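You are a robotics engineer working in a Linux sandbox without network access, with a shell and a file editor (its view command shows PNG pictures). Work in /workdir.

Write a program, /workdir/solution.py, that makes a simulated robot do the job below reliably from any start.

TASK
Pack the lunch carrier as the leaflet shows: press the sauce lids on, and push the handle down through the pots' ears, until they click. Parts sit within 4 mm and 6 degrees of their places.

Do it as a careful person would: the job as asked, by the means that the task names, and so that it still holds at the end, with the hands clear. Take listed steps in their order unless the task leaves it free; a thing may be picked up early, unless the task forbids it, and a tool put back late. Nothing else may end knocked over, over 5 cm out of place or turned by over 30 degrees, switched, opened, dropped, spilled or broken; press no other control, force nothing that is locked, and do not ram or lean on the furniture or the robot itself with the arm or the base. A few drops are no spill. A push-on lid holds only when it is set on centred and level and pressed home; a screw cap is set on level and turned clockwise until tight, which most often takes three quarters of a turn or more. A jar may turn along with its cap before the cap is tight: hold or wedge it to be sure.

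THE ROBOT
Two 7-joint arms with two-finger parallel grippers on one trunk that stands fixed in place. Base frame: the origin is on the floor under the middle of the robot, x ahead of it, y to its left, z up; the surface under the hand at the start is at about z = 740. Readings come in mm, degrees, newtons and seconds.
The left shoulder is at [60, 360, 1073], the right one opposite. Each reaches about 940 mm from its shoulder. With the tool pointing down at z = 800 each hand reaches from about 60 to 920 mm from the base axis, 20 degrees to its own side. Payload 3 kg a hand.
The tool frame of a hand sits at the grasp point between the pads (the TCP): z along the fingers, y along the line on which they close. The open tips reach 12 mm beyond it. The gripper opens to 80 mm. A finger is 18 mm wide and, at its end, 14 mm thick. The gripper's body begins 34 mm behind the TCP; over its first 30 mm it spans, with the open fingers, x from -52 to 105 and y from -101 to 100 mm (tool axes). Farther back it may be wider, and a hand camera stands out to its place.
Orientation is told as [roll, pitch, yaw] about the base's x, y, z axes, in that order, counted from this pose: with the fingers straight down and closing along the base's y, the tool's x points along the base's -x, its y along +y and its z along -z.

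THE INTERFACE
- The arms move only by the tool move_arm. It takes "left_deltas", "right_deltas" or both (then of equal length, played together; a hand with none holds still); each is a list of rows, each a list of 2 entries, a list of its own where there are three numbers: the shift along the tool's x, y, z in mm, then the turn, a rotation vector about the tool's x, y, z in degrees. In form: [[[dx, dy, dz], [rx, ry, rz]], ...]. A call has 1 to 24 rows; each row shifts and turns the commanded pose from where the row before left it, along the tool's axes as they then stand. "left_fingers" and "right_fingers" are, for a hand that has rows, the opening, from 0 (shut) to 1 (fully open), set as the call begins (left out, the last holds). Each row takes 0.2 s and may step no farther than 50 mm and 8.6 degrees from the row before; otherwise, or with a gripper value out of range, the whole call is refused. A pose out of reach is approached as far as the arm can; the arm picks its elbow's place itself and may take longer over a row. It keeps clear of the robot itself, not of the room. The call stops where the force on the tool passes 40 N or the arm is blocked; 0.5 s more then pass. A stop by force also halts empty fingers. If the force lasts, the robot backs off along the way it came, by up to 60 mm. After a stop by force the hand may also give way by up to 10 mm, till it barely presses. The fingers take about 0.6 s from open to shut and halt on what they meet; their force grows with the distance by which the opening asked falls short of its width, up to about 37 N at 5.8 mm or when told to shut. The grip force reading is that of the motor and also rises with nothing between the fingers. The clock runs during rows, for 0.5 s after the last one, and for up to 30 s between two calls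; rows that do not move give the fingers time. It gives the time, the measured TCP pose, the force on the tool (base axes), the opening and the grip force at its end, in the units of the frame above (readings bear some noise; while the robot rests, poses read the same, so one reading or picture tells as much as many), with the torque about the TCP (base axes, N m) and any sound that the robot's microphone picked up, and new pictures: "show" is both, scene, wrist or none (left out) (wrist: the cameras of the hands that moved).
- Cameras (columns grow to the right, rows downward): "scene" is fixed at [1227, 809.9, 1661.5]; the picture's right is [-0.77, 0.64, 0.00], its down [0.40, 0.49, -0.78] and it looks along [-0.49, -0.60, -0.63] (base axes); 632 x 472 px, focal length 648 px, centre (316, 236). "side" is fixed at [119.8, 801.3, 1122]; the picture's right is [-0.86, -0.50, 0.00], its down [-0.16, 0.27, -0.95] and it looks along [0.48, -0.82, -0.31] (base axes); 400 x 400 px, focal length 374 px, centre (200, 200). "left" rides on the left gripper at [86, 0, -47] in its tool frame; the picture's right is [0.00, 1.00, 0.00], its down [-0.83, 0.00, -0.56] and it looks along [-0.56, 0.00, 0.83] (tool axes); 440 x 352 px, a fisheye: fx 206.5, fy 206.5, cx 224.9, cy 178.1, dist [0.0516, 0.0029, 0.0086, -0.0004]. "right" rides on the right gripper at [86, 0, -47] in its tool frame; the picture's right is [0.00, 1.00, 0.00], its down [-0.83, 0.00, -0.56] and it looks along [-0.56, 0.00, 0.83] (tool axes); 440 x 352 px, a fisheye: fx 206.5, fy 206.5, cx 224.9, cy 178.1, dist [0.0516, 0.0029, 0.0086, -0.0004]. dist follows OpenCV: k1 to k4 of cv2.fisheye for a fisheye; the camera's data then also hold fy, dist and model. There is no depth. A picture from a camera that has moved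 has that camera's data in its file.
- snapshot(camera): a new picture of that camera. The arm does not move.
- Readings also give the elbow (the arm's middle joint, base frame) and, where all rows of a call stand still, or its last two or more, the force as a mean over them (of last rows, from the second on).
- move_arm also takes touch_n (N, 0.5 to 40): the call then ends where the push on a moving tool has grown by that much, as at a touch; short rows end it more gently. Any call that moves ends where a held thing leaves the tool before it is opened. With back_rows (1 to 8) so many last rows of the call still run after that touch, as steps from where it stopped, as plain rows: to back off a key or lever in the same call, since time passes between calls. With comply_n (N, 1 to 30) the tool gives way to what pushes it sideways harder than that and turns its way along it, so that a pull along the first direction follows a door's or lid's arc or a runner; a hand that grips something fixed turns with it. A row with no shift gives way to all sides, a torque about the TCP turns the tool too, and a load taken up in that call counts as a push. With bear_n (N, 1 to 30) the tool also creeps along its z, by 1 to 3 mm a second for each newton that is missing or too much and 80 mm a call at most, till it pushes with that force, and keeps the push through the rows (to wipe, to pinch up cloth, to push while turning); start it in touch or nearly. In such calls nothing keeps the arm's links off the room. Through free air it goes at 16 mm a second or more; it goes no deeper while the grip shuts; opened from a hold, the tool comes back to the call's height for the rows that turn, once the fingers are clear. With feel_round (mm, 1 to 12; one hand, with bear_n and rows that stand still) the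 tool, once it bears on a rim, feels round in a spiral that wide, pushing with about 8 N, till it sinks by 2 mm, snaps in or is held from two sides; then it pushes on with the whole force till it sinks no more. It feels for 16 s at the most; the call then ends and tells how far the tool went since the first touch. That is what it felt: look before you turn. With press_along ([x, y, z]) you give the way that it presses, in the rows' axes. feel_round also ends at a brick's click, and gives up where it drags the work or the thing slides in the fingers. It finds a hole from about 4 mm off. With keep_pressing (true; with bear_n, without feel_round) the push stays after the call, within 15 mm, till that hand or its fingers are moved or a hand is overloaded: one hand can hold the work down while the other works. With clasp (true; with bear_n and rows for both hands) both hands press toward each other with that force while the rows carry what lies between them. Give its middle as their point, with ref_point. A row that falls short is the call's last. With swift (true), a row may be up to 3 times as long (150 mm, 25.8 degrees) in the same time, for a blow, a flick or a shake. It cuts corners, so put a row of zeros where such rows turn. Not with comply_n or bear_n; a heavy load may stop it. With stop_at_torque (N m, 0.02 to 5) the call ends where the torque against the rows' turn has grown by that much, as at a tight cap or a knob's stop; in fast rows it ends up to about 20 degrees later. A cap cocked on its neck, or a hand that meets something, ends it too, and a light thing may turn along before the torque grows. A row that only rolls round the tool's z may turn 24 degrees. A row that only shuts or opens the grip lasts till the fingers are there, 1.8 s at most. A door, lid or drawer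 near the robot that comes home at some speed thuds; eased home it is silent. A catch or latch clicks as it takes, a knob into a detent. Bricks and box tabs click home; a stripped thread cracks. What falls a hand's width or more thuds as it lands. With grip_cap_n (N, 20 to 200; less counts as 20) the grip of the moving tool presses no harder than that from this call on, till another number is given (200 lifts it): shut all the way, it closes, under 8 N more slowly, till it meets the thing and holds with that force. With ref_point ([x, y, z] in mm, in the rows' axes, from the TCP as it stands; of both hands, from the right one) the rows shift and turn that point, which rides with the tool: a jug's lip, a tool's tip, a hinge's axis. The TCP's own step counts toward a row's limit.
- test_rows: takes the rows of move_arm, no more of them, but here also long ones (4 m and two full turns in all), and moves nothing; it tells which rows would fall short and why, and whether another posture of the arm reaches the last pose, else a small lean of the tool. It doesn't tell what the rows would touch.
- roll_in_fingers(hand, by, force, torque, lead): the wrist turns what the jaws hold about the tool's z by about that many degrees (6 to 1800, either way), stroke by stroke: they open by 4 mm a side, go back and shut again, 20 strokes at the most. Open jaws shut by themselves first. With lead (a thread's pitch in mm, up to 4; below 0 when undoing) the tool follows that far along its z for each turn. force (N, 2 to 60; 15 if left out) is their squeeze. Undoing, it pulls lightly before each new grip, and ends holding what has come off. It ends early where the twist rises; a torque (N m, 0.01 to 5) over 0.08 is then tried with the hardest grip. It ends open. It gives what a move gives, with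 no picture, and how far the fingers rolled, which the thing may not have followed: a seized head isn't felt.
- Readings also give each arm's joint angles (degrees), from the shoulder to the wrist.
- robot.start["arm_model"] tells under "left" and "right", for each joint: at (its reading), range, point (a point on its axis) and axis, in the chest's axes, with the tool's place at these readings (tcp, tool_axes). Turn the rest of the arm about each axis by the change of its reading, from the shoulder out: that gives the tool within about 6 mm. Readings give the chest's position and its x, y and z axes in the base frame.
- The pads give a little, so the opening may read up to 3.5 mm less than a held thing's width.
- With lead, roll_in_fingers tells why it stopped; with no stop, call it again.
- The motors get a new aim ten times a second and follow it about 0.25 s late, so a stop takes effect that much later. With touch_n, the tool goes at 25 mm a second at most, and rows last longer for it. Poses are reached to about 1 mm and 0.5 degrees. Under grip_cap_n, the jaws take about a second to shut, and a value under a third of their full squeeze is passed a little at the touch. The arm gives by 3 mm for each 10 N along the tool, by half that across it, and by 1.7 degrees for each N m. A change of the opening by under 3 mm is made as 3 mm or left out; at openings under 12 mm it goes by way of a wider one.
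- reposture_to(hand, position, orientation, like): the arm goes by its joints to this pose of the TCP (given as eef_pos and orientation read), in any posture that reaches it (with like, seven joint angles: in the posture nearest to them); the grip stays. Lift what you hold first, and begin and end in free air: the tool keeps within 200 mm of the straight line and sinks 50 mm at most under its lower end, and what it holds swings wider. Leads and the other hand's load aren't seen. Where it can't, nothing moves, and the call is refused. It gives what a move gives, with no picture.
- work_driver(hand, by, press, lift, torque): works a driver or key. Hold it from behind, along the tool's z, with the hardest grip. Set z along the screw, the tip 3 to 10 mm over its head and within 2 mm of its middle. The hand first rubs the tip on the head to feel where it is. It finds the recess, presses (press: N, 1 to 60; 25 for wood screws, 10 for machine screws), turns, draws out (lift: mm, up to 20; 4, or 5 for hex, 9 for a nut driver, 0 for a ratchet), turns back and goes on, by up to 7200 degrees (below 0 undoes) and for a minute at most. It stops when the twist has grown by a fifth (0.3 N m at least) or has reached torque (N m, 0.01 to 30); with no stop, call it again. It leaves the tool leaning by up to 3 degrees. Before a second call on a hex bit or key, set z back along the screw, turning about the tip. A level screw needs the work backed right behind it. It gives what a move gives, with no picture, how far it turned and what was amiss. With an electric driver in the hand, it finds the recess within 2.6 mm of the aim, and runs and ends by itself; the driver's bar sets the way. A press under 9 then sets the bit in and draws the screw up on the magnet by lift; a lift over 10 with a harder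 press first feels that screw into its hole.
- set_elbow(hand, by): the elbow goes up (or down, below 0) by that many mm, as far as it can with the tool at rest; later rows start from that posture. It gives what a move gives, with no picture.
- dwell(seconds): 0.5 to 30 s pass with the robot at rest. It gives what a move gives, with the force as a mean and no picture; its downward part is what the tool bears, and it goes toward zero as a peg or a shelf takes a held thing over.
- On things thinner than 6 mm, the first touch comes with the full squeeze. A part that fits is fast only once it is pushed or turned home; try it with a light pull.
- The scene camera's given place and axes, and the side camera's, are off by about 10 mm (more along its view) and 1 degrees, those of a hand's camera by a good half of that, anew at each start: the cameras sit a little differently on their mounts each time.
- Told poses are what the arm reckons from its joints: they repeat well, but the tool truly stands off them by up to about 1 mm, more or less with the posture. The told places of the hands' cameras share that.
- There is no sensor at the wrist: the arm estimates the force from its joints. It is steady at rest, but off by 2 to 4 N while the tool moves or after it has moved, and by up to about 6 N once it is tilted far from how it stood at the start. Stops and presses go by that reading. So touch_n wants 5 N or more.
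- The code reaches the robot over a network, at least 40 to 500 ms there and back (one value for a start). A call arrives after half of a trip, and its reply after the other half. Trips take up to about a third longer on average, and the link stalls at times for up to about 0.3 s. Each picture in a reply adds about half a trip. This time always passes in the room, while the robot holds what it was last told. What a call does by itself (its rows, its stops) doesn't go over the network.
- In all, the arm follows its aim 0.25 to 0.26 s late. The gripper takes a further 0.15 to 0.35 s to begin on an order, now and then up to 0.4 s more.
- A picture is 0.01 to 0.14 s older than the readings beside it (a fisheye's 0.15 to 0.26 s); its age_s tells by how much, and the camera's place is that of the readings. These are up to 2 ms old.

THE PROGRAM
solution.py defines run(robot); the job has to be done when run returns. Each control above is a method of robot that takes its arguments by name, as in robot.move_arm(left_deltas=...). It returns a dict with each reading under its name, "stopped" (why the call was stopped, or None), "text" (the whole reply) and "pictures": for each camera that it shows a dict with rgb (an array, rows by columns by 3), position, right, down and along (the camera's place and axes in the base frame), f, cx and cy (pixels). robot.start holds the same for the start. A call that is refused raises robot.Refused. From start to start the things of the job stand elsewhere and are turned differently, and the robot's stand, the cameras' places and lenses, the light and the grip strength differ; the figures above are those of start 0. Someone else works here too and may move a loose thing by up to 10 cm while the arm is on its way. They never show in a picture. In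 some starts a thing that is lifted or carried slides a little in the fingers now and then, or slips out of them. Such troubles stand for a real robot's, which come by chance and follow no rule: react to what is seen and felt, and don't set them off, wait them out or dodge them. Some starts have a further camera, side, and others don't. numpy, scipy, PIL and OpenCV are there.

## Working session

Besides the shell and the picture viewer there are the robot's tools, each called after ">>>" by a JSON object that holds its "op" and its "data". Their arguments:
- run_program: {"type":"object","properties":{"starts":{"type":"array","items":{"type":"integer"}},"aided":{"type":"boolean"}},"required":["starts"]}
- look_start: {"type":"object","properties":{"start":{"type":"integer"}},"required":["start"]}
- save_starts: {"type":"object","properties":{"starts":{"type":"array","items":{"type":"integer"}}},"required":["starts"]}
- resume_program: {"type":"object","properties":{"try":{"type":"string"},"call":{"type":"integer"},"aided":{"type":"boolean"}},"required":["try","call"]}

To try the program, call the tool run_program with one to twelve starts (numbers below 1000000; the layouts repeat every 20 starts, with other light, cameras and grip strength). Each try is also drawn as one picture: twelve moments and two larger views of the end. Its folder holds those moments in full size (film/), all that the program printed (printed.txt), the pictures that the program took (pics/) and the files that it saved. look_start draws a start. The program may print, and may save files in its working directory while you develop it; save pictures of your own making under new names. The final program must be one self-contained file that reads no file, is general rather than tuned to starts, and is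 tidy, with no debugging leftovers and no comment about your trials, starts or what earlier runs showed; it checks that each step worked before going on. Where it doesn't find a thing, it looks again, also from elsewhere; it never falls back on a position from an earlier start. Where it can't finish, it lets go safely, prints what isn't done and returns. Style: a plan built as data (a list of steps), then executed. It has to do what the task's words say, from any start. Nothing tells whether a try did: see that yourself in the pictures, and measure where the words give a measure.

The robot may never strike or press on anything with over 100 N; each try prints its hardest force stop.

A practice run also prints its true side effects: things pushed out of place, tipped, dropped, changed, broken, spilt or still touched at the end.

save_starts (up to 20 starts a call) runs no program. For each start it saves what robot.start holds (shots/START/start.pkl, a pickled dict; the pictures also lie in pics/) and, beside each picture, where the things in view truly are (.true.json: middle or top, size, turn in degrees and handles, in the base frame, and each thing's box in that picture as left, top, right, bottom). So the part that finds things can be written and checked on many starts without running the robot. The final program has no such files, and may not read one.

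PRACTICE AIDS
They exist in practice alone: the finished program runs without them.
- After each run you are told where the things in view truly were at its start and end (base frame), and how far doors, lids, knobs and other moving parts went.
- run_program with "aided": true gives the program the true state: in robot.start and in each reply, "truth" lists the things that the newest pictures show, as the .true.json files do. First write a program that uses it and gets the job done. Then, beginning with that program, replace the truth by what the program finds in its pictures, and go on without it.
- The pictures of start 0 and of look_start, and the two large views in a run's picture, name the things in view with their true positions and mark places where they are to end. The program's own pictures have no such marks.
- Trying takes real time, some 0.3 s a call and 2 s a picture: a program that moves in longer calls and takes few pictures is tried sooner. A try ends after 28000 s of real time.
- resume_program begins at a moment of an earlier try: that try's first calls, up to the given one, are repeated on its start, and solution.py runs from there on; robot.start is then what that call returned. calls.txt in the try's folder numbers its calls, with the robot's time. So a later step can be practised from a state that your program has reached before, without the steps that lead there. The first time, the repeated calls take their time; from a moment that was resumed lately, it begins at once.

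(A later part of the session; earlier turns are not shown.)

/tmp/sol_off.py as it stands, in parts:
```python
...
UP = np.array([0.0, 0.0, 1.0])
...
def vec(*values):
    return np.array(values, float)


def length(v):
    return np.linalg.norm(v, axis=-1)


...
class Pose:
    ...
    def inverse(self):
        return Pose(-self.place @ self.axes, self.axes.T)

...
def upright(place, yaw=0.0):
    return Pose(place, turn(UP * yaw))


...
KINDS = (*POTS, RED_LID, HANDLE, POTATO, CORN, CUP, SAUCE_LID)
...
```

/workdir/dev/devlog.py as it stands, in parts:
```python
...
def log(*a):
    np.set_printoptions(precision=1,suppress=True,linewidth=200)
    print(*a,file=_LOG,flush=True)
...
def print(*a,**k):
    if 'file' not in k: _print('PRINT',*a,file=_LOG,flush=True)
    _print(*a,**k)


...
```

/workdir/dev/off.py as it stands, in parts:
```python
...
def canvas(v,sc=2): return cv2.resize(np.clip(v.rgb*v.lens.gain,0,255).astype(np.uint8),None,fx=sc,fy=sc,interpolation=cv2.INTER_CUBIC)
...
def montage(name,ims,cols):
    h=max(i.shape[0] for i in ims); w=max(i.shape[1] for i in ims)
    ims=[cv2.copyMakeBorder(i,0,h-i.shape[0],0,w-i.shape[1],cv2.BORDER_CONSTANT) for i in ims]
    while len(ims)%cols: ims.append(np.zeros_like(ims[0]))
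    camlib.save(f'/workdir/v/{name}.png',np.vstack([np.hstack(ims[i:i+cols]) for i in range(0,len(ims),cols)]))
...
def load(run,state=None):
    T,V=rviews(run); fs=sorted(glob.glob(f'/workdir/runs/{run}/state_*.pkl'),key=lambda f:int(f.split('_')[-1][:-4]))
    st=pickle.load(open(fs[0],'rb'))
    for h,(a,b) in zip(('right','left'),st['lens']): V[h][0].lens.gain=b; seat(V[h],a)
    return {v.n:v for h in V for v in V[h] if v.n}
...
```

```bash
cd /workdir; for s in 103 105 106; do echo == $s; grep -v '^   #' runs/015_start$s/log.txt | grep -v 'STATE\|TAG set\|TAG inspect\|SCENE\|FOLLOW True' | cut -c1-170 | head -70; done
```

```text
== 103
TAG begin
TAG take right cost 53 potato[ 717.5 -292.3  747.8]y0.0t0.0 pick [ 715.  -294.8  772.3]rpy[-0. -7. 45.] put [615.8 -74.9 777.2]rpy[  0.  -7. 135.]
TOOK True potato[ 717.5 -292.7  747.9]y45.0t0.0 | true-est [ 0.5 -0.3 25.7] tilt 0
HOLD potato slide(tool) [-0.3 -1.1 -0.3] rot [0. 0. 0.] agree 0.89 used False | true-est [-0.2  0.4 -0.3] tilt 0
LOWER short -0.2 end [612.4 -72.5 752.7]y135.0t0.3 is [612.7 -72.5 760.5]y135.1t0.4
CHECK potato err [0.1 0.9 0.5]y-0.0t0.0 agree 0.90 | true-est [ 0.1  0.6 -0.6] tilt 0
INSPECT True
TAG take right cost 55 potato[ 646.  -225.1  748. ]y0.0t0.0 pick [ 644.2 -228.1  772.5]rpy[ 0. -7. 60.] put [664.4 -75.2 776.9]rpy[ 0. -7. 45.]
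TOOK True potato[ 645.5 -224.8  748.1]y60.0t0.0 | true-est [ 0.5  0.8 25.5] tilt 1
HOLD potato slide(tool) [-0.7  0.   0.9] rot [0. 0. 0.] agree 0.93 used False | true-est [ 0.2  0.8 -0.2] tilt 1
LOWER short -0.4 end [666.8 -72.1 752.4]y45.0t0.3 is [666.1 -72.6 760.1]y45.2t0.4
CHECK potato err [0.9 1.6 0.6]y-0.0t0.0 agree 0.86 | true-est [ 1.6 -0.6 -0.5] tilt 0
INSPECT True
TAG take right cost 57 potato[ 717.2 -225.   748. ]y0.0t0.0 pick [ 715.5 -222.   772.5]rpy[ -0.   7. 120.] put [ 615.3 -123.6  777.2]rpy[ 0.  7. 45.]
TOOK True potato[ 718.  -225.3  748. ]y120.0t0.0 | true-est [-1.  -0.7 24.6] tilt 0
HOLD potato slide(tool) [-1.   0.8  0.1] rot [0. 0. 0.] agree 0.87 used False | true-est [-1.1  0.3  0.3] tilt 0
LOWER short 0.1 end [ 612.8 -126.2  752.7]y44.8t0.3 is [ 612.2 -126.4  760.7]y45.0t0.2
CHECK potato err [ 2.4 -0.3 -1.9]y-0.0t0.0 agree 0.70 | true-est [-0.8 -2.3  1.9] tilt 0
INSPECT True
TAG take right cost 62 potato[ 804.6 -379.   740.1]y0.0t0.0 pick [ 801.6 -377.2  764.6]rpy[  0.   7. 150.] put [ 664.1 -124.1  776.9]rpy[  0.   7. 135.]
TOOK True potato[ 805.5 -379.5  739.8]y150.0t0.0 | true-est [-0.5  1.5 25.8] tilt 0
HOLD potato slide(tool) [-0.6  0.1 -0.1] rot [0. 0. 0.] agree 0.89 used False | true-est [-0.6  0.8  0. ] tilt 0
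LOWER short 0.1 end [ 666.4 -127.   752.4]y134.5t0.3 is [ 666.  -127.3  760.5]y134.6t0.3
CHECK potato err [ 0.4  1.6 -0.8]y-0.0t0.0 agree 0.69 | true-est [-0.2 -0.7  1. ] tilt 0
INSPECT True
TAG take right cost 6 yellow pot[683.4  75.7 748. ]y-90.0t0.2 pick [638.1  30.2 790.1]rpy[  0.  -0. 135.] put [ 594.8 -145.5  835.3]rpy[  0.  -0. 135.]
TOOK True yellow pot[682.9  75.3 748. ]y89.8t0.1 | true-est [-1.8 -0.3 24. ] tilt 1 yaw 1.2
HOLD yellow pot slide(tool) [ 2.1  2.  -1.1] rot [-1.1  0.2 -0.2] agree 0.52 used True | true-est [-0.7  2.8 -2.1] tilt 1 yaw 1.3
LOWER short 2.0 end [640.  -99.3 793.1]y90.2t0.3 is [ 640.7 -100.   795.6]y90.1t0.5
CHECK yellow pot err [3.5 0.2 0.5]y0.5t2.5 agree 0.70 | true-est [ 0.4 -0.2  0.4] tilt 1 yaw 0.2
INSPECT False
TAG take right cost 2 yellow pot[639.8 -95.8 793.1]y90.8t0.0 pick [575.5 -96.7 835.1]rpy[ 0.  0. 91.] put [576.  -99.6 835.4]rpy[ 0. -0. 90.]
TOOK True yellow pot[639.9 -96.  793.9]y90.5t1.3 | true-est [-0.8  0.6 25.1] tilt 1 yaw 2.5
HOLD yellow pot slide(tool) [-0.1 -0.2 -0.1] rot [-0.2 -0.1 -3.5] agree 0.64 used True | true-est [-0.6  0.7  0.9] tilt 0 yaw -1.1
LOWER short -0.8 end [640.3 -98.1 793.1]y90.2t0.3 is [640.  -97.8 792.3]y90.3t0.2
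CHECK yellow pot err [ 2.3  1.2 -0.5]y-1.5t0.1 agree 0.74 | true-est [-0.2 -1.3  0.4] tilt 0 yaw 0.2
INSPECT False
TAG take right cost 2 yellow pot[639.1 -95.7 793.1]y88.8t0.0 pick [574.8 -94.3 835.1]rpy[ 0.  0. 89.] put [576.2 -98.3 835.4]rpy[ 0. -0. 90.]
TOOK True yellow pot[639.1 -95.6 792.4]y88.8t0.2 | true-est [-0.2  0.6 24.6] tilt 1 yaw 2.2
HOLD yellow pot slide(tool) [-0.2  0.3  0.3] rot [-0.5  0.   0.5] agree 0.65 used False | true-est [-0.6  1.2  0.2] tilt 1 yaw 2.7
LOWER short -0.8 end [639.4 -96.8 793.1]y90.2t0.3 is [639.3 -96.  792.8]y90.3t0.2
CHECK yellow pot err [ 2.6  0.5 -0.6]y2.0t0.2 agree 0.74 | true-est [ 0.1 -0.9  0.6] tilt 0 yaw 0.7
INSPECT True
TAG take right cost 50 corn slice[ 559.8 -224.4  748. ]y-0.0t0.0 pick [ 556.8 -226.2  774. ]rpy[ 0. -7. 30.] put [613.4 -70.6 823.6]rpy[  0.  -7. 137.]
TOOK True corn slice[ 560.1 -224.1  747.8]y30.0t0.0 | true-est [-1.1  0.1 25.2] tilt 0
HOLD corn slice slide(tool) [-1.2 -1.5 -0. ] rot [-1.1  6.2  0.2] agree 0.76 used True | true-est [ 0.8 -3.3  0.2] tilt 0
LOWER short -0.0 end [610.8 -68.7 797.6]y137.3t0.0 is [611.  -68.4 804. ]y137.4t0.3
CHECK corn slice err [-1.3 -2.1  0.8]y-0.0t1.3 agree 0.69 | true-est [-0.4 -0.  -0.3] tilt 0
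INSPECT True
TAG take right cost 53 corn slice[ 487.9 -224.2  748. ]y0.0t0.0 pick [ 486.2 -227.2  774. ]rpy[-0. -7. 60.] put [661.1 -69.7 823.6]rpy[-0. -7. 48.]
TOOK True corn slice[ 487.8 -224.3  747.9]y60.0t0.0 | true-est [-0.8 -0.7 25.1] tilt 0
HOLD corn slice slide(tool) [-0.3 -0.3  0.5] rot [ 1.7 -1.  -0.3] agree 0.80 used False | true-est [-0.6 -0.7 -0.6] tilt 0
LOWER short -0.5 end [663.9 -66.4 797.6]y48.0t0.0 is [664.2 -66.1 803.6]y47.7t0.2
CHECK corn slice err [-0.   1.1  0.9]y0.0t1.2 agree 0.71 | true-est [ 1.4 -0.4 -0.5] tilt 0
INSPECT True
TAG take right cost 53 corn slice[ 554.7 -310.9  748. ]y-0.0t0.0 pick [ 554.7 -307.4  774. ]rpy[-0.  7. 90.] put [ 615.  -120.3  823.6]rpy[ 0.  7. 48.]
TOOK True corn slice[ 554.6 -311.4  748. ]y90.0t0.0 | true-est [-0.6 -0.6 25. ] tilt 0
HOLD corn slice slide(tool) [0.8 0.5 0.1] rot [ 1.4 -4.9  0.2] agree 0.77 used True | true-est [ 1.6  0.1 -0.5] tilt 0
LOWER short -0.2 end [ 612.5 -123.2  797.6]y47.8t0.0 is [ 612.6 -123.   803.9]y47.8t0.3
CHECK corn slice err [ 1.3 -0.1  1.2]y-0.0t2.1 agree 0.75 | true-est [ 0.4 -1.  -0.7] tilt 0
INSPECT True
TAG take right cost 55 corn slice[ 648.3 -301.5  748. ]y-0.0t0.0 pick [ 648.3 -298.   774. ]rpy[-0.  7. 90.] put [ 663.8 -118.4  823.6]rpy[ -0.   7. 137.]
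TOOK True corn slice[ 648.8 -301.5  748. ]y90.0t0.0 | true-est [-0.8 -0.5 25. ] tilt 0
HOLD corn slice slide(tool) [ 1.2 -0.5 -0.6] rot [ 0.6 -1.3  0.1] agree 0.69 used False | true-est [ 0.2 -0.6  0.8] tilt 1
LOWER short -0.3 end [ 666.3 -121.4  797.6]y137.3t0.0 is [ 666.5 -121.7  803.8]y137.2t0.1
CHECK corn slice err [ 1.   1.2 -1.4]y-0.0t1.7 agree 0.66 | true-est [ 0.5 -0.8  1.8] tilt 0
INSPECT True
TAG take right cost 3 green pot[470.4 -43.2 747.7]y-68.7t0.1 pick [410.6 -66.4 789.8]rpy[  0.   0. 111.] put [573.8 -99.1 880.1]rpy[ 0.  0. 93.]
TOOK True green pot[469.9 -43.3 747.9]y110.9t0.1 | true-est [-0.9  0.4 24.1] tilt 1 yaw 1.1
HOLD green pot slide(tool) [-0.7 -1.   1.2] rot [ 0.1  0.1 -3.3] agree 0.65 used True | true-est [-1.1  0.2  0.3] tilt 1 yaw -1.8
== 105
TAG begin
TAG take right cost 51 potato[ 566.  -331.4  747.9]y-0.0t0.0 pick [ 567.8 -334.4  772.4]rpy[  0.  -7. 120.] put [ 616.9 -124.9  777.1]rpy[ -0.  -7. 135.]
TOOK True potato[ 565.8 -332.   748. ]y120.0t0.0 | true-est [ 0.2  1.  24.6] tilt 0
HOLD potato slide(tool) [-0.5  0.4  0.4] rot [0. 0. 0.] agree 0.85 used False | true-est [-0.6  0.7 -0.1] tilt 0
LOWER short 0.4 end [ 613.3 -122.6  752.6]y135.0t0.1 is [ 613.4 -122.7  761. ]y134.9t0.1
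CHECK potato err [ 0.  -0.9  0.8]y0.0t0.0 agree 0.93 | true-est [-1.7  0.3 -0.8] tilt 0
INSPECT True
TAG take right cost 56 potato[ 646.6 -275.2  748. ]y-0.0t0.0 pick [ 646.6 -278.7  772.5]rpy[ 0. -7. 90.] put [ 665.3 -125.1  777. ]rpy[ 0. -7. 45.]
TOOK True potato[ 646.7 -274.8  748.1]y90.0t0.0 | true-est [ 0.3 -1.2 24.5] tilt 1
HOLD potato slide(tool) [-1.1  0.6  0.6] rot [0. 0. 0.] agree 0.92 used False | true-est [ 0.4 -0.2  0.2] tilt 1
LOWER short 0.1 end [ 667.7 -122.3  752.5]y44.7t0.1 is [ 667.9 -122.2  760.6]y44.5t0.1
CHECK potato err [-0.  -0.1  0.8]y0.0t0.0 agree 0.92 | true-est [ 0.  -0.6 -0.7] tilt 0
INSPECT True
TAG take right cost 55 potato[ 718.5 -342.6  748. ]y-0.0t0.0 pick [ 716.  -340.1  772.5]rpy[ -0.   7. 135.] put [ 616.1 -173.6  777. ]rpy[ 0.  7. 45.]
TOOK True potato[ 718.6 -343.   748. ]y135.0t0.0 | true-est [-0.6  0.  24.6] tilt 0
HOLD potato slide(tool) [-0.8  0.7 -0.4] rot [0. 0. 0.] agree 0.87 used False | true-est [-0.4 -0.4 -0.3] tilt 0
LOWER short -0.4 end [ 614.  -175.9  752.5]y44.7t0.1 is [ 614.8 -175.7  760.1]y44.9t0.1
CHECK potato err [ 2.2 -2.  -0.5]y0.0t0.0 agree 0.66 | true-est [-1.8 -2.2  0.6] tilt 0
INSPECT False
TAG take right cost 103 potato[ 615.7 -173.8  752.5]y89.2t0.0 pick [ 618.2 -171.3  785. ]rpy[-0.  7. 44.] put [ 616.3 -173.6  785. ]rpy[ 0.  7. 44.]
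PRINT a potato into each quarter of the blue pot: the right hand did not arrive: stopped in row 4 (right hand): the held thing left the tool; the commanded pose is now th
TAG survey potato
TAG take right cost 61 potato[ 821.3 -418.6  739.9]y-0.0t0.0 pick [ 821.3 -415.1  764.4]rpy[ 0.  7. 90.] put [ 617.  -174.2  777. ]rpy[ 0.  7. 45.]
TOOK True potato[ 822.  -418.7  740. ]y90.0t0.0 | true-est [ 1.   0.7 24.6] tilt 2
HOLD potato slide(tool) [-0.6  0.7  0. ] rot [0. 0. 0.] agree 0.92 used False | true-est [ 0.9 -0.7  0.4] tilt 2
LOWER short 21.3 end [ 614.  -176.1  752.5]y45.0t0.1 is [ 614.6 -175.8  781.8]y45.1t0.1
HOLD potato slide(tool) [ 0.3  0.8 -5.8] rot [0. 0. 0.] agree 0.88 used True | true-est [ 0.5 -1.9  0.4] tilt 2
LOWER short 24.5 end [ 614.  -176.1  752.5]y45.0t0.1 is [ 614.5 -175.5  784.9]y44.9t0.3
HOLD potato slide(tool) [ 0.8  0.5 -6.5] rot [0. 0. 0.] agree 0.91 used True | true-est [ 0.1 -1.5  0.6] tilt 2
LOWER short 24.0 end [ 614.1 -176.2  752.5]y45.0t0.1 is [ 615.3 -176.6  784.5]y45.0t0.1
PRINT a potato into each quarter of the blue pot: the potato does not go down to its place
TAG aside [ 705. -340.  748.]y120.0t0.0
LOWER short -2.6 end [ 705. -340.  748.]y120.0t0.0 is [ 703.7 -340.   745.4]y120.3t0.3
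TAG survey potato
TAG take right cost 55 potato[ 706.6 -339.4  747.7]y0.0t0.0 pick [ 705.7 -336.   772.2]rpy[ -0.   7. 105.] put [ 617.4 -174.1  777. ]rpy[ 0.  7. 45.]
TOOK True potato[ 706.4 -339.8  747.9]y105.0t0.0 | true-est [-0.4  0.8 25.7] tilt 0
HOLD potato slide(tool) [-0.2  1.  -0.5] rot [0. 0. 0.] agree 0.90 used False | true-est [0.2 0.2 0.5] tilt 0
LOWER short 23.8 end [ 614.1 -176.   752.5]y45.0t0.1 is [ 614.8 -176.3  784.3]y44.6t0.3
HOLD potato slide(tool) [ 1.1  1.  -2.5] rot [0. 0. 0.] agree 0.90 used True | true-est [ 0.6 -0.   0.3] tilt 5
LOWER short 24.0 end [ 614.1 -176.3  752.5]y45.0t0.1 is [ 614.5 -175.8  784.5]y45.0t0.2
HOLD potato slide(tool) [ 1.3  1.  -5.2] rot [0. 0. 0.] agree 0.89 used True | true-est [ 0.1 -0.8  0.8] tilt 3
LOWER short 24.0 end [ 614.1 -176.   752.5]y45.0t0.1 is [ 614.5 -176.2  784.5]y45.1t0.4
PRINT a potato into each quarter of the blue pot: the potato does not go down to its place
TAG aside [ 705. -340.  748.]y120.0t0.0
LOWER short -0.8 end [ 705. -340.  748.]y120.0t0.0 is [ 704.  -340.   747.2]y120.2t0.3
TAG survey potato
TAG take right cost 55 potato[ 704.8 -340.2  747.6]y0.0t0.0 pick [ 703.9 -336.8  772.1]rpy[ -0.   7. 105.] put [ 617.3 -173.9  777. ]rpy[ 0.  7. 45.]
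TOOK True potato[ 704.9 -340.6  747.9]y105.0t0.0 | true-est [-0.9  0.6 25.7] tilt 1
HOLD potato slide(tool) [-0.2  0.8 -0.4] rot [0. 0. 0.] agree 0.93 used False | true-est [0.  0.  0.2] tilt 0
LOWER short 24.4 end [ 614.2 -176.   752.5]y45.0t0.1 is [ 615.5 -175.   784.9]y44.9t0.4
HOLD potato slide(tool) [-0.5  0.7 -1. ] rot [0. 0. 0.] agree 0.96 used False | true-est [-0.1  0.2  1.4] tilt 4
LOWER short 21.2 end [ 614.5 -175.8  752.5]y45.0t0.1 is [ 614.4 -176.1  781.7]y45.3t0.0
HOLD potato slide(tool) [-0.1  0.5 -5.3] rot [0. 0. 0.] agree 0.90 used True | true-est [ 0.  -1.1  0.6] tilt 6
LOWER short 24.7 end [ 614.5 -175.8  752.5]y45.0t0.1 is [ 615.4 -175.9  785.2]y44.7t0.0
PRINT a potato into each quarter of the blue pot: the potato does not go down to its place
TAG aside [ 705. -340.  748.]y105.0t0.0
LOWER short -0.9 end [ 705. -340.  748.]y105.0t0.0 is [ 704.3 -339.6  747.1]y105.1t0.1
TAG survey potato
TAG take right cost 55 potato[ 706.5 -341.9  747.7]y0.0t0.0 pick [ 705.6 -338.5  772.2]rpy[ -0.   7. 105.] put [ 617.6 -173.9  777. ]rpy[ 0.  7. 45.]
TOOK True potato[ 706.4 -342.6  747.8]y105.0t0.0 | true-est [ 0.6 -0.4 25.8] tilt 0
HOLD potato slide(tool) [-0.4  0.4 -0.1] rot [0. 0. 0.] agree 0.95 used False | true-est [0.4 0.1 0.7] tilt 0
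LOWER short 24.0 end [ 614.6 -176.   752.5]y45.2t0.1 is [ 614.6 -175.2  784.4]y45.0t0.4
HOLD potato slide(tool) [-0.2  0.6 -2. ] rot [0. 0. 0.] agree 0.92 used False | true-est [ 0.8 -0.2  2.1] tilt 4
LOWER short 21.7 end [ 614.5 -176.   752.5]y45.2t0.1 is [ 615.  -175.7  782.2]y45.6t0.1
HOLD potato slide(tool) [ 0.5  0.4 -4.3] rot [0. 0. 0.] agree 0.88 used True | true-est [ 0.2 -0.3 -0.2] tilt 1
LOWER short 22.9 end [ 614.8 -176.   752.5]y45.2t0.1 is [ 615.4 -176.1  783.4]y45.1t0.4
PRINT a potato into each quarter of the blue pot: the potato does not go down to its place
TAG aside [ 705. -340.  748.]y105.0t0.0
LOWER short -1.3 end [ 705. -340.  748.]y105.0t0.0 is [ 704.  -340.4  746.7]y104.9t0.3
TAG survey potato
== 106
TAG begin
TAG take right cost 49 potato[ 461.1 -426.7  747.8]y-0.0t0.0 pick [ 457.7 -427.6  772.3]rpy[ 0. -7. 15.] put [ 616.1 -125.9  776.7]rpy[ -0.  -7. 135.]
TOOK True potato[ 460.2 -426.8  747.9]y15.0t0.0 | true-est [-1.2 -0.2 25.7] tilt 1
HOLD potato slide(tool) [0.  0.6 0.1] rot [0. 0. 0.] agree 0.83 used False | true-est [-0.3 -0.1 -0.9] tilt 2
LOWER short 0.3 end [ 613.2 -123.4  752.2]y135.0t0.1 is [ 613.2 -123.2  760.4]y135.2t0.0
CHECK potato err [-0.3  0.1  1.2]y0.0t0.0 agree 0.91 | true-est [-0.3  0.7 -0.8] tilt 0
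INSPECT True
TAG take right cost 55 potato[ 627.6 -363.5  747.6]y-0.0t0.0 pick [ 625.8 -366.5  772.1]rpy[-0. -7. 60.] put [ 664.9 -126.2  776.7]rpy[ 0. -7. 45.]
TOOK True potato[ 627.6 -363.9  748.1]y60.0t0.0 | true-est [ 0.4  0.9 24.5] tilt 0
HOLD potato slide(tool) [-0.4 -0.6  0.1] rot [0. 0. 0.] agree 0.93 used False | true-est [0.9 0.7 0.4] tilt 0
LOWER short 0.2 end [ 667.9 -123.   752.2]y44.7t0.1 is [ 668.  -122.9  760.4]y44.9t0.2
CHECK potato err [-0.2 -0.4  1. ]y0.0t0.0 agree 0.92 | true-est [-0.2  0.4 -0.5] tilt 0
INSPECT True
TAG take right cost 56 potato[ 718.7 -276.5  748.1]y-0.0t0.0 pick [ 716.2 -274.   772.6]rpy[ -0.   7. 135.] put [ 616.  -174.5  776.6]rpy[ 0.  7. 45.]
TOOK True potato[ 718.5 -276.2  748.1]y135.0t0.0 | true-est [-1.5  0.2 24.5] tilt 0
HOLD potato slide(tool) [-0.1 -0.8  0.3] rot [0. 0. 0.] agree 0.83 used False | true-est [-0.7 -0.2  0.1] tilt 1
LOWER short -0.6 end [ 613.7 -176.8  752.1]y44.7t0.1 is [ 613.2 -176.8  759.5]y44.6t0.2
CHECK potato err [ 1.  -0.3 -0.8]y0.0t0.0 agree 0.75 | true-est [-2.  -1.2  1.3] tilt 0
INSPECT True
TAG take right cost 60 potato[ 647.5 -276.   748. ]y-0.0t0.0 pick [ 647.5 -279.5  772.5]rpy[ 0. -7. 90.] put [ 665.3 -174.8  776.6]rpy[  0.  -7. -46.]
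TOOK True potato[ 646.5 -275.9  748. ]y90.0t0.0 | true-est [-0.5  0.9 24.6] tilt 0
HOLD potato slide(tool) [-0.6 -1.4  0.5] rot [0. 0. 0.] agree 0.95 used False | true-est [-0.6 -1.6  0.3] tilt 0
LOWER short -0.3 end [ 667.8 -177.5  752.1]y-45.5t0.1 is [ 667.7 -177.2  759.8]y-45.6t0.2
CHECK potato err [-2.4  3.3  1.1]y0.0t0.0 agree 0.84 | true-est [-1.1 -0.2 -0.6] tilt 0
INSPECT False
TAG take right cost 119 potato[ 668.1 -177.8  752.1]y91.5t0.0 pick [ 665.6 -175.3  784.6]rpy[  0.   7. 136.] put [ 668.8 -172.9  784.6]rpy[ -0.   7. 136.]
TOOK True potato[ 667.7 -178.1  752.4]y136.5t0.0 | true-est [-0.7 -0.9 26.2] tilt 0
HOLD potato slide(tool) [ 0.7  1.  -0. ] rot [0. 0. 0.] agree 0.76 used False | true-est [-0.9 -0.8  0.7] tilt 0
LOWER short 0.3 end [ 670.7 -175.2  752.1]y136.5t0.1 is [ 671.1 -174.5  752.4]y136.5t0.1
CHECK potato err [0.9 0.2 0.3]y0.0t0.0 agree 0.74 | true-est [-0.2 -0.4  0.2] tilt 0
INSPECT True
TAG take right cost 5 yellow pot[682.8  23.7 748.2]y90.0t0.2 pick [637.5 -21.8 790.4]rpy[  0.  -0. 135.] put [ 598.5 -196.   834.6]rpy[ -0.  -0. 137.]
TOOK True yellow pot[683.5  24.3 747.9]y89.9t0.3 | true-est [-1.5 -0.2 24.1] tilt 1 yaw 0.1
HOLD yellow pot slide(tool) [-0.7 -0.3  0.4] rot [-0.1 -0.   0.3] agree 0.55 used False | true-est [-1.7  0.6 -0.8] tilt 0 yaw 0.4
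LOWER short 0.5 end [ 642.4 -148.9  792.6]y91.5t0.1 is [ 642.4 -148.7  793.4]y91.5t0.3
CHECK yellow pot err [ 0.6  1.1 -0. ]y0.0t0.8 agree 0.72 | true-est [-0.2 -0.3  0.4] tilt 0 yaw 0.5
INSPECT True
TAG take right cost 49 corn slice[ 561.  -275.7  748. ]y-0.0t0.0 pick [ 558.  -277.5  774. ]rpy[ 0. -7. 30.] put [ 616.2 -124.5  823.1]rpy[  0.  -7. 137.]
TOOK True corn slice[ 560.7 -275.3  747.9]y30.0t0.0 | true-est [-1.7  0.3 25.1] tilt 0
HOLD corn slice slide(tool) [ 2.4  1.6 -0.7] rot [ 2.  -3.3 -0.3] agree 0.74 used True | true-est [-2.2  4.3 -0.6] tilt 0
LOWER short 0.4 end [ 613.2 -122.9  797.1]y136.5t0.0 is [ 613.5 -123.   804. ]y136.4t0.1
CHECK corn slice err [-3.8 -4.1  1.4]y0.1t3.7 agree 0.47 | true-est [-6.7  5.4 -0.5] tilt 0
INSPECT False
TAG take right cost 86 corn slice[ 619.5 -124.1  797.1]y90.8t0.0 pick [ 622.  -126.6  829.6]rpy[  0.  -7. 136.] put [ 617.9 -122.8  829.6]rpy[  0.  -7. 136.]
TOOK True corn slice[ 620.4 -124.6  799.6]y135.8t4.2 | true-est [-7.7  5.2 23.4] tilt 0
HOLD corn slice slide(tool) [ 4.1 -0.5 -1.9] rot [-2.9 -0.7  0.3] agree 0.69 used True | true-est [-11.6   7.2  -2.6] tilt 4
PRINT a corn slice into each quarter of the yellow pot: the right hand did not arrive: stopped in row 2 (right hand): the held thing left the tool; the commanded pose is 
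TAG survey corn slice
TAG take right cost 50 corn slice[ 546.7 -369.6  747.8]y-0.0t0.0 pick [ 545.8 -373.   773.8]rpy[-0. -7. 75.] put [ 607.8 -112.1  823.1]rpy[  0.  -7. 136.]
TOOK True corn slice[ 546.6 -369.6  747.8]y75.0t0.0 | true-est [-0.6  0.6 25.2] tilt 0
HOLD corn slice slide(tool) [ 4.  -1.4 -2. ] rot [-1.6 -7.   0.1] agree 0.63 used True | true-est [-6.8  2.7 -1.9] tilt 0
LOWER short 29.3 end [ 604.9 -109.2  797.1]y135.5t0.0 is [ 606.2 -109.   832.9]y135.5t0.5
HOLD corn slice slide(tool) [ 0.7  0.9 -4.8] rot [ -2.8 -11.1   0.1] agree 0.70 used True | true-est [-4.3  3.  -1.2] tilt 1
LOWER short 27.0 end [ 604.7 -109.1  797.1]y135.5t0.0 is [ 606.6 -108.9  830.5]y135.3t0.2
HOLD corn slice slide(tool) [-0.3 -0.7 -7.2] rot [ 4.5 -8.6 -0.4] agree 0.53 used True | true-est [-3.1  1.6  1.2] tilt 2
LOWER short 29.8 end [ 604.5 -108.9  797.1]y135.5t0.0 is [ 606.  -107.7  833.4]y135.7t0.5
PRINT a corn slice into each quarter of the yellow pot: the corn slice does not go down to its place
TAG aside [ 598. -347.  748.]y15.0t0.0
LOWER short 0.1 end [ 598. -347.  748.]y15.0t0.0 is [ 598.5 -347.9  748.1]y15.0t0.2
TAG survey corn slice
TAG take right cost 50 corn slice[ 509.7 -298.4  747.7]y0.0t0.0 pick [ 507.2 -300.9  773.7]rpy[ 0. -7. 45.] put [ 608.  -111.7  823.1]rpy[  0.  -7. 136.]
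TOOK True corn slice[ 509.6 -298.4  747.9]y45.0t0.0 | true-est [-0.6  0.4 25.1] tilt 0
HOLD corn slice slide(tool) [-1.3  0.6  0.5] rot [ 1.5 -1.4 -0.2] agree 0.75 used False | true-est [-1.4  0.1  0.5] tilt 0
LOWER short 28.2 end [ 604.9 -109.1  797.1]y135.5t0.0 is [ 607.1 -109.6  831.8]y135.5t0.1
HOLD corn slice slide(tool) [-2.3  0.6 -1.5] rot [ 1.9 -2.1 -0.3] agree 0.83 used True | true-est [ 0.   0.2 -0. ] tilt 3
LOWER short 29.3 end [ 604.7 -109.   797.1]y135.5t0.0 is [ 606.1 -109.   832.9]y135.4t0.4
HOLD corn slice slide(tool) [ 0.1 -0.6 -4. ] rot [-1.2 -2.1  0.2] agree 0.73 used True | true-est [-3.5  0.7 -1.6] tilt 3
LOWER short 27.3 end [ 604.8 -108.9  797.1]y135.5t0.0 is [ 606.7 -109.   830.9]y135.6t0.3
PRINT a corn slice into each quarter of the yellow pot: the corn slice does not go down to its place
TAG aside [ 498. -297.  748.]y45.0t0.0
```

```bash
cd /workdir/dev; cat off.py; cat m.py; cat t_hold.py; cat mock.py
```

```text
import glob, json, os, sys, pickle, numpy as np, cv2, time
import camlib, rec
src=''.join(open(f).read() for f in sorted(glob.glob('/workdir/dev/src/*.py')))
open('/tmp/sol_off.py','w').write(src)
exec(compile(src,'/tmp/sol_off.py','exec'),globals())
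np.set_printoptions(precision=2,suppress=True,linewidth=200)
def canvas(v,sc=2): return cv2.resize(np.clip(v.rgb*v.lens.gain,0,255).astype(np.uint8),None,fx=sc,fy=sc,interpolation=cv2.INTER_CUBIC)
def dots(im,uv,col,sc=2,r=1):
    for p in np.asarray(uv).reshape(-1,2):
        if np.all(np.abs(p)<5000): cv2.circle(im,(int(round(((p[0]+.5)*sc-.5)*16)),int(round(((p[1]+.5)*sc-.5)*16))),int(r*16),col,-1,cv2.LINE_AA,4)
def montage(name,ims,cols):
    h=max(i.shape[0] for i in ims); w=max(i.shape[1] for i in ims)
    ims=[cv2.copyMakeBorder(i,0,h-i.shape[0],0,w-i.shape[1],cv2.BORDER_CONSTANT) for i in ims]
    while len(ims)%cols: ims.append(np.zeros_like(ims[0]))
    camlib.save(f'/workdir/v/{name}.png',np.vstack([np.hstack(ims[i:i+cols]) for i in range(0,len(ims),cols)]))
def plane(v,o,ex,ey,w,h,res,grid=10):
    gx,gy=np.meshgrid(np.arange(-w/2,w/2,res),np.arange(-h/2,h/2,res))
    im=np.clip(v.colours(np.asarray(o,float)+gx[...,None]*np.asarray(ex)+gy[...,None]*np.asarray(ey)),0,255).astype(np.uint8).copy()
    if grid:
        for g in np.arange(-(w//2//grid)*grid,w/2+1,grid):
            for k in np.arange(-(h//2//grid)*grid,h/2+1,grid):
                cv2.circle(im,(int(round((g+w/2)/res)),int(round((k+h/2)/res))),2 if (g==0 or k==0) else 1,(0,255,255),-1)
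    return im
def top(v,o,w,h,res,grid=10): return plane(v,o,[0,1,0],[1,0,0],w,h,res,grid)
def overlay(v,outline,pose,sc=2,crop=None,text=None,im=None):
    im=canvas(v,sc) if im is None else im; P=[]
    for s in outline:
        e=Edges(v,s,pose,2); uv=v.project(pose@e.points); P.append(uv)
        dots(im,uv[e.good],(0,255,0),sc,1); dots(im,uv[e.visible&~e.good],(255,0,255),sc,1)
    if crop:
        c=(np.concatenate(P).mean(0)*sc).astype(int); im=cv2.getRectSubPix(im,(crop,crop),(float(c[0]),float(c[1])))
    if text: cv2.putText(im,text,(3,14),0,.45,(255,255,0),1)
    return im
def rviews(run):
    R=rec.load(run); out={}
    for h in ('right','left'):
        L=Lens(); out[h]=[]
        for n,name,kw,r in R:
            if 'rgb' in (r.get('pictures') or {}).get(h,{}):
                ro,pi,ya=r[h+'_orientation']
                v=View(r['pictures'][h],Pose(r[h+'_eef_pos'],attitude(ya,pi,ro)),r[h+'_finger_gap'],L); v.tag=r['tag'] or 'start'; v.n=n; v.truth=r.get('truth'); v.hand=h; out[h].append(v)
        if out[h]: L.balance(out[h][1:4] or out[h])
    return R[0][3].get('truth'),out
def seat(views,x):
    views[0].lens.seat=np.array(x)
    for v in views: v.reseat()
def tpose(t):
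    return upright(vec(*t['centre'][:2],t['centre'][2]-t['size'][2]/2),t['yaw'])
def load(run,state=None):
    T,V=rviews(run); fs=sorted(glob.glob(f'/workdir/runs/{run}/state_*.pkl'),key=lambda f:int(f.split('_')[-1][:-4]))
    st=pickle.load(open(fs[0],'rb'))
    for h,(a,b) in zip(('right','left'),st['lens']): V[h][0].lens.gain=b; seat(V[h],a)
    return {v.n:v for h in V for v in V[h] if v.n}
def scene_at(run,n):
    fs=sorted(glob.glob(f'/workdir/runs/{run}/state_*.pkl'),key=lambda f:int(f.split('_')[-1][:-4]))
    st=pickle.load(open([f for f in fs if int(f.split('_')[-1][:-4])<=n][-1],'rb')); K={k.name:k for k in KINDS}
    s=Scene(Pose(),Pose()); s.board.top,s.leaflet.top=(Pose(*b) for b in st['blocks'])
    s.things=[Thing(K[n],Pose(p,a),*k) for n,p,a,*k in st['things']]; return s
# m.py run cols scale [n...| tagword]
from off import *
T,V=rviews(sys.argv[1]); A=sorted([v for h in V for v in V[h] if v.n],key=lambda v:v.n); sel=sys.argv[4:]
def ok(v):
    for s in sel:
        if s.isdigit() and v.n==int(s): return True
        if '-' in s and s.replace('-','').isdigit():
            a,b=map(int,s.split('-'))
            if a<=v.n<=b: return True
        if not s[0].isdigit() and s in v.tag: return True
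    return not sel
ims=[]
for v in filter(ok,A):
    im=canvas(v,float(sys.argv[3])); cv2.putText(im,f'{v.n}{v.hand[0]} {v.tag[:22]}',(3,16),0,.55,(255,255,0),2); ims.append(im)
montage('a',ims,int(sys.argv[2]))
from off import *
run='014_start0'
T,V=rviews(run); st=pickle.load(open(f'/workdir/runs/{run}/state_118.pkl','rb'))
for h,(a,b) in zip(('right','left'),st['lens']): V[h][0].lens.gain=b; seat(V[h],a)
A={v.n:v for h in V for v in V[h]}
print([n for n in A if 118<n<142])
ims=[]
R=rec.load(run); 
def hp(n,h='right'):
    r=[x for x in R if x[0]==n][0][3]; ro,pi,ya=r[h+'_orientation']; return Pose(r[h+'_eef_pos'],attitude(ya,pi,ro))
truth=upright((683,125,748),90)
for n in (120,122):
    if n in A: ims.append(overlay(A[n],YELLOW_POT.outline,truth,2,text=str(n)))
for n in range(123,129): print(n,hp(n).place)
held=hp(127).inverse@truth
v=A[130]; ims.append(overlay(v,YELLOW_POT.outline,v.hand_pose@held,2,text='nominal'))
h2,a=measure(YELLOW_POT,held,[v.at(Pose())],YELLOW_POT.play,8); ims.append(overlay(v,YELLOW_POT.outline,v.hand_pose@h2,2,text='fit'))
print(h2.place-held.place,a)
montage('a',ims,2)
# mock.py layouts : run the job on an ideal robot, with perception patched out
import sys,os,pickle,time,numpy as np, camlib
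os.chdir('/tmp')
G={}; exec(compile(open('/workdir/solution.py').read(),'/workdir/solution.py','exec'),G); globals().update({k:v for k,v in G.items() if k not in('print','__name__')})
NM={BLUE_POT:'blue',YELLOW_POT:'yellow',GREEN_POT:'green',RED_LID:'red',POTATO:'potato',CORN:'corn',CUP:'chilli',SAUCE_LID:'cup lid'}
PIC=pickle.load(open('/workdir/shots/0/start.pkl','rb'))['pictures']['right']
def scene_of(s):
    T=camlib.truth(s); y0=[t for t in T if 'yellow' in t['name']][0]['centre'][1]-175
    sc=Scene(Pose((600,y0,748)),upright((819,-42,740),2) if s==2 else Pose((830,y0,740)))
    for k,n in NM.items():
        for t in T:
            if n in t['name']:
                p=upright(vec(*t['centre'][:2],t['centre'][2]-t['size'][2]/2),0 if k.round else t['yaw'])
                if t['tilt'] and k is not POTATO:
                    c=vec(*t['centre']); st=4*np.eye(3); o=unit(sc.board.beside(c+st)-sc.board.beside(c-st)); R=turn(np.cross(UP,o)*t['tilt']); p=Pose(c-R[:,2]*t['size'][2]/2,R)
                if k is POTATO: p=Pose(vec(*t['centre'])-16.4*UP)
                sc.things.append(Thing(k,p,k is BLUE_POT,k is BLUE_POT))
    sc.things.append(Thing(HANDLE,Pose((681,y0-335,756),LYING))); return sc
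class R:
    class Refused(Exception): pass
    def __init__(s):
        s.P={'left':Pose((480,520,1040),attitude()),'right':Pose((480,-520,1040),attitude())}; s.g={'left':80,'right':80}; s.t=0; s.n=0; s.start=s.rep(); s.worst=[]
    def rep(s,**k):
        r={'t':s.t,'chest position':[0,0,1073],'stopped':None,'text':'','pictures':{},**k}
        for h,p in s.P.items():
            r[h+'_eef_pos']=p.place.tolist(); r[h+'_orientation']=Rotation.from_matrix(p.axes@FINGERS_DOWN).as_euler('xyz',degrees=True).round(2).tolist()
            r[h+'_finger_gap']=s.g[h]; r[h+'_grasp_force']=20; r[h+'_force']=[0,0,0]; r[h+'_joint angles']=[0]*7
            A=p.axes; r['pictures'][h]=dict(PIC,position=p@vec(86,0,-47),right=A@vec(0,1,0),down=A@vec(-.83,0,-.56),along=A@vec(-.56,0,.83))
        return r
    def move_arm(s,**k):
        h='left' if 'left_deltas' in k else 'right'; job=G['_JOB'][-1]; hand=job.hands[h=='left']; rows=k[h+'_deltas']; assert 0<len(rows)<=24
        if h+'_fingers' in k:
            s.g[h]=80*k[h+'_fingers']
            if s.g[h]==0 and 'grip_cap_n' in k: s.g[h]=14 if R.kind is None else R.kind.width
        for d,t in rows:
            assert length(vec(*d))<=50 and length(vec(*t))<=8.6,(d,t)
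            s.P[h]=s.P[h]@Pose(d,turn(t))
            if hand.strain(s.P[h])==np.inf: s.worst.append(f'reach{s.P[h].place.round()}')
            if job.scene:
                pts=s.P[h]@gripper(s.g[h])
                for t in job.scene.things+[None]:
                    if t is hand.load or (t and t.kind is R.kind): continue
                    d=min(b.distance(pts).min() for b in (t.blocks if t else job.scene.blocks()[:3]))
                    if d<-0.5: s.worst.append(f'hit {t.kind.name if t else "ground"} {d:.0f} with {R.kind and R.kind.name}')
        s.t+=0.2*len(rows)+1; s.n+=1
        return s.rep(**({'heard':'snap'} if 'bear_n' in k else {}))
G['fit']=lambda o,g,v,s,r=None:(g,.8); G['fit_yaw']=lambda r,p,v,w:p
Scene.notice=lambda s,*a,**k:list(s.things); Scene.examine=lambda s,k,spot,v:(spot,0.)
_t=Job.take
def take(s,r): R.kind=r.thing.kind; R.out.append(f'{R.kind.name[:2] if R.kind is not SAUCE_LID else "li"}{r.hand.name[0].upper()}{r.cost:.0f}/{180-r.grip.tilt:.0f}'); return _t(s,r)
Job.take=take
if __name__=='__main__':
  for s in map(int,sys.argv[1:]):
    def begin(j): j.scene=scene_of(s)
    Job.begin=begin; R.out=[]; R.kind=None; r=R(); t0=time.time(); G['run'](r)
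    print(s,f'{time.time()-t0:.0f}s sim {r.t:.0f} calls {r.n}',' '.join(R.out),sorted(set(r.worst))[:6])
```

```bash
cd /workdir/dev; cat rec.py; cat > ds.py <<'EOF'
# collects, from aided runs, every grasp: first sight, later views, true poses
from off import *
import re
NM={'blue pot':'blue','yellow pot':'yellow','green pot':'green','red lid':'red','potato':'potato','corn slice':'corn','sauce cup':'chilli','sauce lid':'cup lid','handle':'handle'}
MID={'potato':16.4,'corn slice':13,'sauce cup':14,'sauce lid':4.5,'red lid':15.5}
K={k.name:k for k in KINDS}
def tru(v,kind,near):
    T=[t for t in v.truth or [] if NM[kind.name] in t['name']]
    return min(T,key=lambda t:length(vec(*t['centre'])-near)) if T else None
def events(run):
    out=[];n=0
    for l in open(f'/workdir/runs/{run}/log.txt'):
        m=re.match(r'   #(\d+)',l)
        if m: n=int(m[1]); last=l
        else: out.append((n,l.rstrip()))
    return out
def nums(s): return vec(*map(float,re.findall(r'-?\d+\.?\d*',s)))
def grasps(run,A):
    G=[];cur=None
    for n,l in events(run):
        m=re.match(r'TOOK True ([a-z ]+)\[(.*?)\]y(\S+?)t(\S+)',l)
        if m:
            f=max(k for k in A if k<=n); kind=K[m[1]]
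            cur=dict(run=run,kind=kind,first=A[f],pose=upright(nums(m[2]),float(m[3])),tilt=float(m[4]),later=[],touched=False); G.append(cur)
        if l.startswith(('LOWER','THREAD')) and cur: cur['touched']=True
        if l.startswith('HOLD') and cur: cur['later'].append((A[n],l,cur['touched']))
    return G
RUNS=[os.path.basename(p) for p in sorted(glob.glob('/workdir/runs/015_*'))]
if __name__=='__main__':
  for run in RUNS:
    A=load(run)
    for g in grasps(run,A):
        k=g['kind']; f=g['first']; c=g['pose']@(UP*MID.get(k.name,25)); t0=tru(f,k,c)
        if not t0: continue
        c0=f.hand_pose.inverse@vec(*t0['centre'])
        for v,l,touched in g['later']:
            t1=tru(v,k,v.hand_pose@c0)
            if not t1 or touched: continue
            d=v.hand_pose.inverse@vec(*t1['centre'])-c0
            est=nums(re.search(r'slide\(tool\) \[(.*?)\]',l)[1])
            if length(d)>2 or length(est)>2.2: print(run[-3:],f.n,v.n,k.name[:8],'true',d.round(1),'tilt',t0['tilt'],t1['tilt'],'est',est,re.search(r'agree \S+',l)[0])
EOF
time python3 ds.py
```

```text
import glob, pickle, re, cv2, numpy as np
def load(run):
    run=glob.glob(f'/workdir/runs/*{run}')[-1] if not run.startswith('/') else run
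    out=[]; f=open(run+'/replies.pkl','rb')
    while True:
        try: out.append(pickle.load(f))
        except EOFError: break
    files={c:sorted(glob.glob(f'{run}/pics/*_{c}.png'),key=lambda p:int(p.split('/')[-1].split('_')[0])) for c in ('left','right','scene','side')}
    tags={}; tag=None
    for l in open(run+'/log.txt'):
        if l.startswith('TAG'): tag=l[4:].strip()
        m=re.match(r'\s+#(\d+)',l)
        if m: tags[int(m.group(1))]=tag
    for n,name,kw,r in out:
        r['tag']=tags.get(n); r['n']=n
        for c,p in (r.get('pictures') or {}).items():
            if files[c] and not (n==0 and not files[c][0].split('/')[-1].startswith('000')):
                p['file']=files[c].pop(0); p['rgb']=cv2.imread(p['file'])[:,:,::-1].copy()
    return out
101 142 145 corn sli true [ 1.3 -0.   0.1] tilt 0 0 est [-1.6  2.   4.8] agree 0.61
101 218 221 green po true [0.2 0.5 0.1] tilt 0 0 est [-1.6 -0.4  2. ] agree 0.54
102 47 50 potato true [-0.1 -1.1  0.8] tilt 1 1 est [ 5.1  0.5 -4.8] agree 0.93
102 104 107 potato true [-0.3  1.2  0.1] tilt 1 1 est [-4.9 -0.5  2.9] agree 0.76
102 123 126 potato true [-0.   0.   0.3] tilt 0 1 est [ 5.3 -0.5 -2.3] agree 0.93
102 279 282 potato true [-1.7  0.9  0.6] tilt 29 34 est [0.4 1.6 0.5] agree 0.66
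102 510 513 potato true [-0.1  0.1 -0.6] tilt 0 0 est [ 4.6  1.4 -2.4] agree 0.70
102 587 590 potato true [ 0.1 -0.4 -0.2] tilt 1 1 est [ 1.9  0.5 -1.3] agree 0.72
103 123 126 yellow p true [ 0.6 -0.3  0.9] tilt 0 1 est [ 2.1  2.  -1.1] agree 0.52
106 104 107 potato true [ 0.3 -2.   0.2] tilt 0 0 est [-0.6 -1.4  0.5] agree 0.95
106 162 165 corn sli true [-1.5 -0.4  0.8] tilt 0 0 est [ 2.4  1.6 -0.7] agree 0.74
106 181 184 corn sli true [-0.1  0.4 -0.4] tilt 0 4 est [ 4.1 -0.5 -1.9] agree 0.69
106 242 245 corn sli true [-0.4  0.3  0.8] tilt 0 0 est [ 4.  -1.4 -2. ] agree 0.63
106 550 553 corn sli true [-1.3 -0.3 -0.1] tilt 0 0 est [ 3.   0.2 -2.9] agree 0.69
107 66 69 potato true [ 0.4 -0.3 -0.3] tilt 1 1 est [ 4.9  0.1 -5.8] agree 0.88
108 142 145 yellow p true [ 0.6  0.  -0.2] tilt 0 1 est [-2.  -1.5  1.8] agree 0.49
108 256 260 corn sli true [-0.   1.3 -0.5] tilt 0 0 est [ 0.3  2.8 -0.8] agree 0.63
108 281 284 corn sli true [-0.2  0.4 -0.4] tilt 0 3 est [ 4.9  0.7 -2.2] agree 0.67
108 337 341 corn sli true [-0.1  1.8  0.2] tilt 0 0 est [ 4.8  3.4 -6.9] agree 0.49
108 491 494 sauce li true [-0.5  0.4  2.8] tilt 0 0 est [ 0.5 -0.5  1.7] agree 0.57
109 203 206 yellow p true [-0.2  0.8  0.1] tilt 0 1 est [ 3.  -1.  -1.3] agree 0.56
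109 248 251 yellow p true [ 0.4 -0.5  0.8] tilt 0 0 est [-1.8  1.1  1.6] agree 0.56
109 367 370 corn sli true [ 0.2  0.3 -0.1] tilt 1 1 est [ 3.9  0.2 -1.2] agree 0.75
110 142 146 corn sli true [ 1.3  0.8 -0.2] tilt 0 0 est [-2.8 -0.8 -1.2] agree 0.71
110 162 165 corn sli true [-0.1 -0.1  0.3] tilt 0 2 est [ 1.5  3.3 -0.5] agree 0.67
111 147 150 yellow p true [ 0.1 -0.3  0.8] tilt 0 1 est [ 3.2  1.7 -1.4] agree 0.53
111 223 226 corn sli true [-0.1 -0.2 -0. ] tilt 0 1 est [ 3.6 -1.3 -1.3] agree 0.66
111 242 245 corn sli true [0.4 0.6 0.2] tilt 0 2 est [-1.4  0.8 -2.8] agree 0.59
111 380 384 corn sli true [-0.1  0.1 -0.3] tilt 0 0 est [-2.1 -0.6  0.8] agree 0.73
111 458 462 corn sli true [-0.  -0.1  0.1] tilt 0 0 est [-1.9 -1.1 -1.1] agree 0.82
114 202 205 corn sli true [-0.1 -0.5 -0.3] tilt 0 0 est [ 2.8 -0.8 -1.7] agree 0.51
114 250 253 corn sli true [0.  0.6 0.6] tilt 0 0 est [-2.3 -0.   0.3] agree 0.70
114 269 272 corn sli true [0.7 0.5 0.6] tilt 0 1 est [ 3.9 -0.4 -3.2] agree 0.70
114 355 358 corn sli true [-0.4 -0.2 -0.2] tilt 0 0 est [ 2.1 -1.9  0.3] agree 0.87
119 160 163 yellow p true [ 0.6 -0.  -0. ] tilt 0 1 est [-1.3 -1.3  1.5] agree 0.63
119 179 182 yellow p true [ 0.3 -0.4 -0. ] tilt 0 1 est [-1.5 -1.1  1.5] agree 0.62
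119 198 201 yellow p true [-0.3  0.1  0.2] tilt 0 1 est [-1.7 -1.   1.5] agree 0.62
119 236 239 corn sli true [ 0.1 -0.4  0.2] tilt 0 3 est [7.1 1.4 1.4] agree 0.74
119 255 258 corn sli true [-0.6 -0.2 -0.3] tilt 0 3 est [-2.5 -1.5  2.9] agree 0.66
119 290 293 corn sli true [ 0.5 -0.5 -0.4] tilt 0 3 est [-0.4 -0.3  3.4] agree 0.65
real	0m16.226s
user	0m14.443s
sys	0m1.388s
```

```bash
cd /workdir/dev; cat > t1.py <<'EOF'
from ds import *
ims=[]
for run,a,b in [('102',47,50),('107',66,69),('106',162,165),('106',242,245),('108',337,341),('108',491,494)]:
    A=load('015_start'+run)
    for n in (a,b):
        im=canvas(A[n],3)[380:780,470:890].copy(); cv2.putText(im,f'{run} {n}',(3,16),0,.55,(255,255,0),2); ims.append(im)
montage('a',ims,4)
EOF
python3 t1.py
```

```text
(no output)
```

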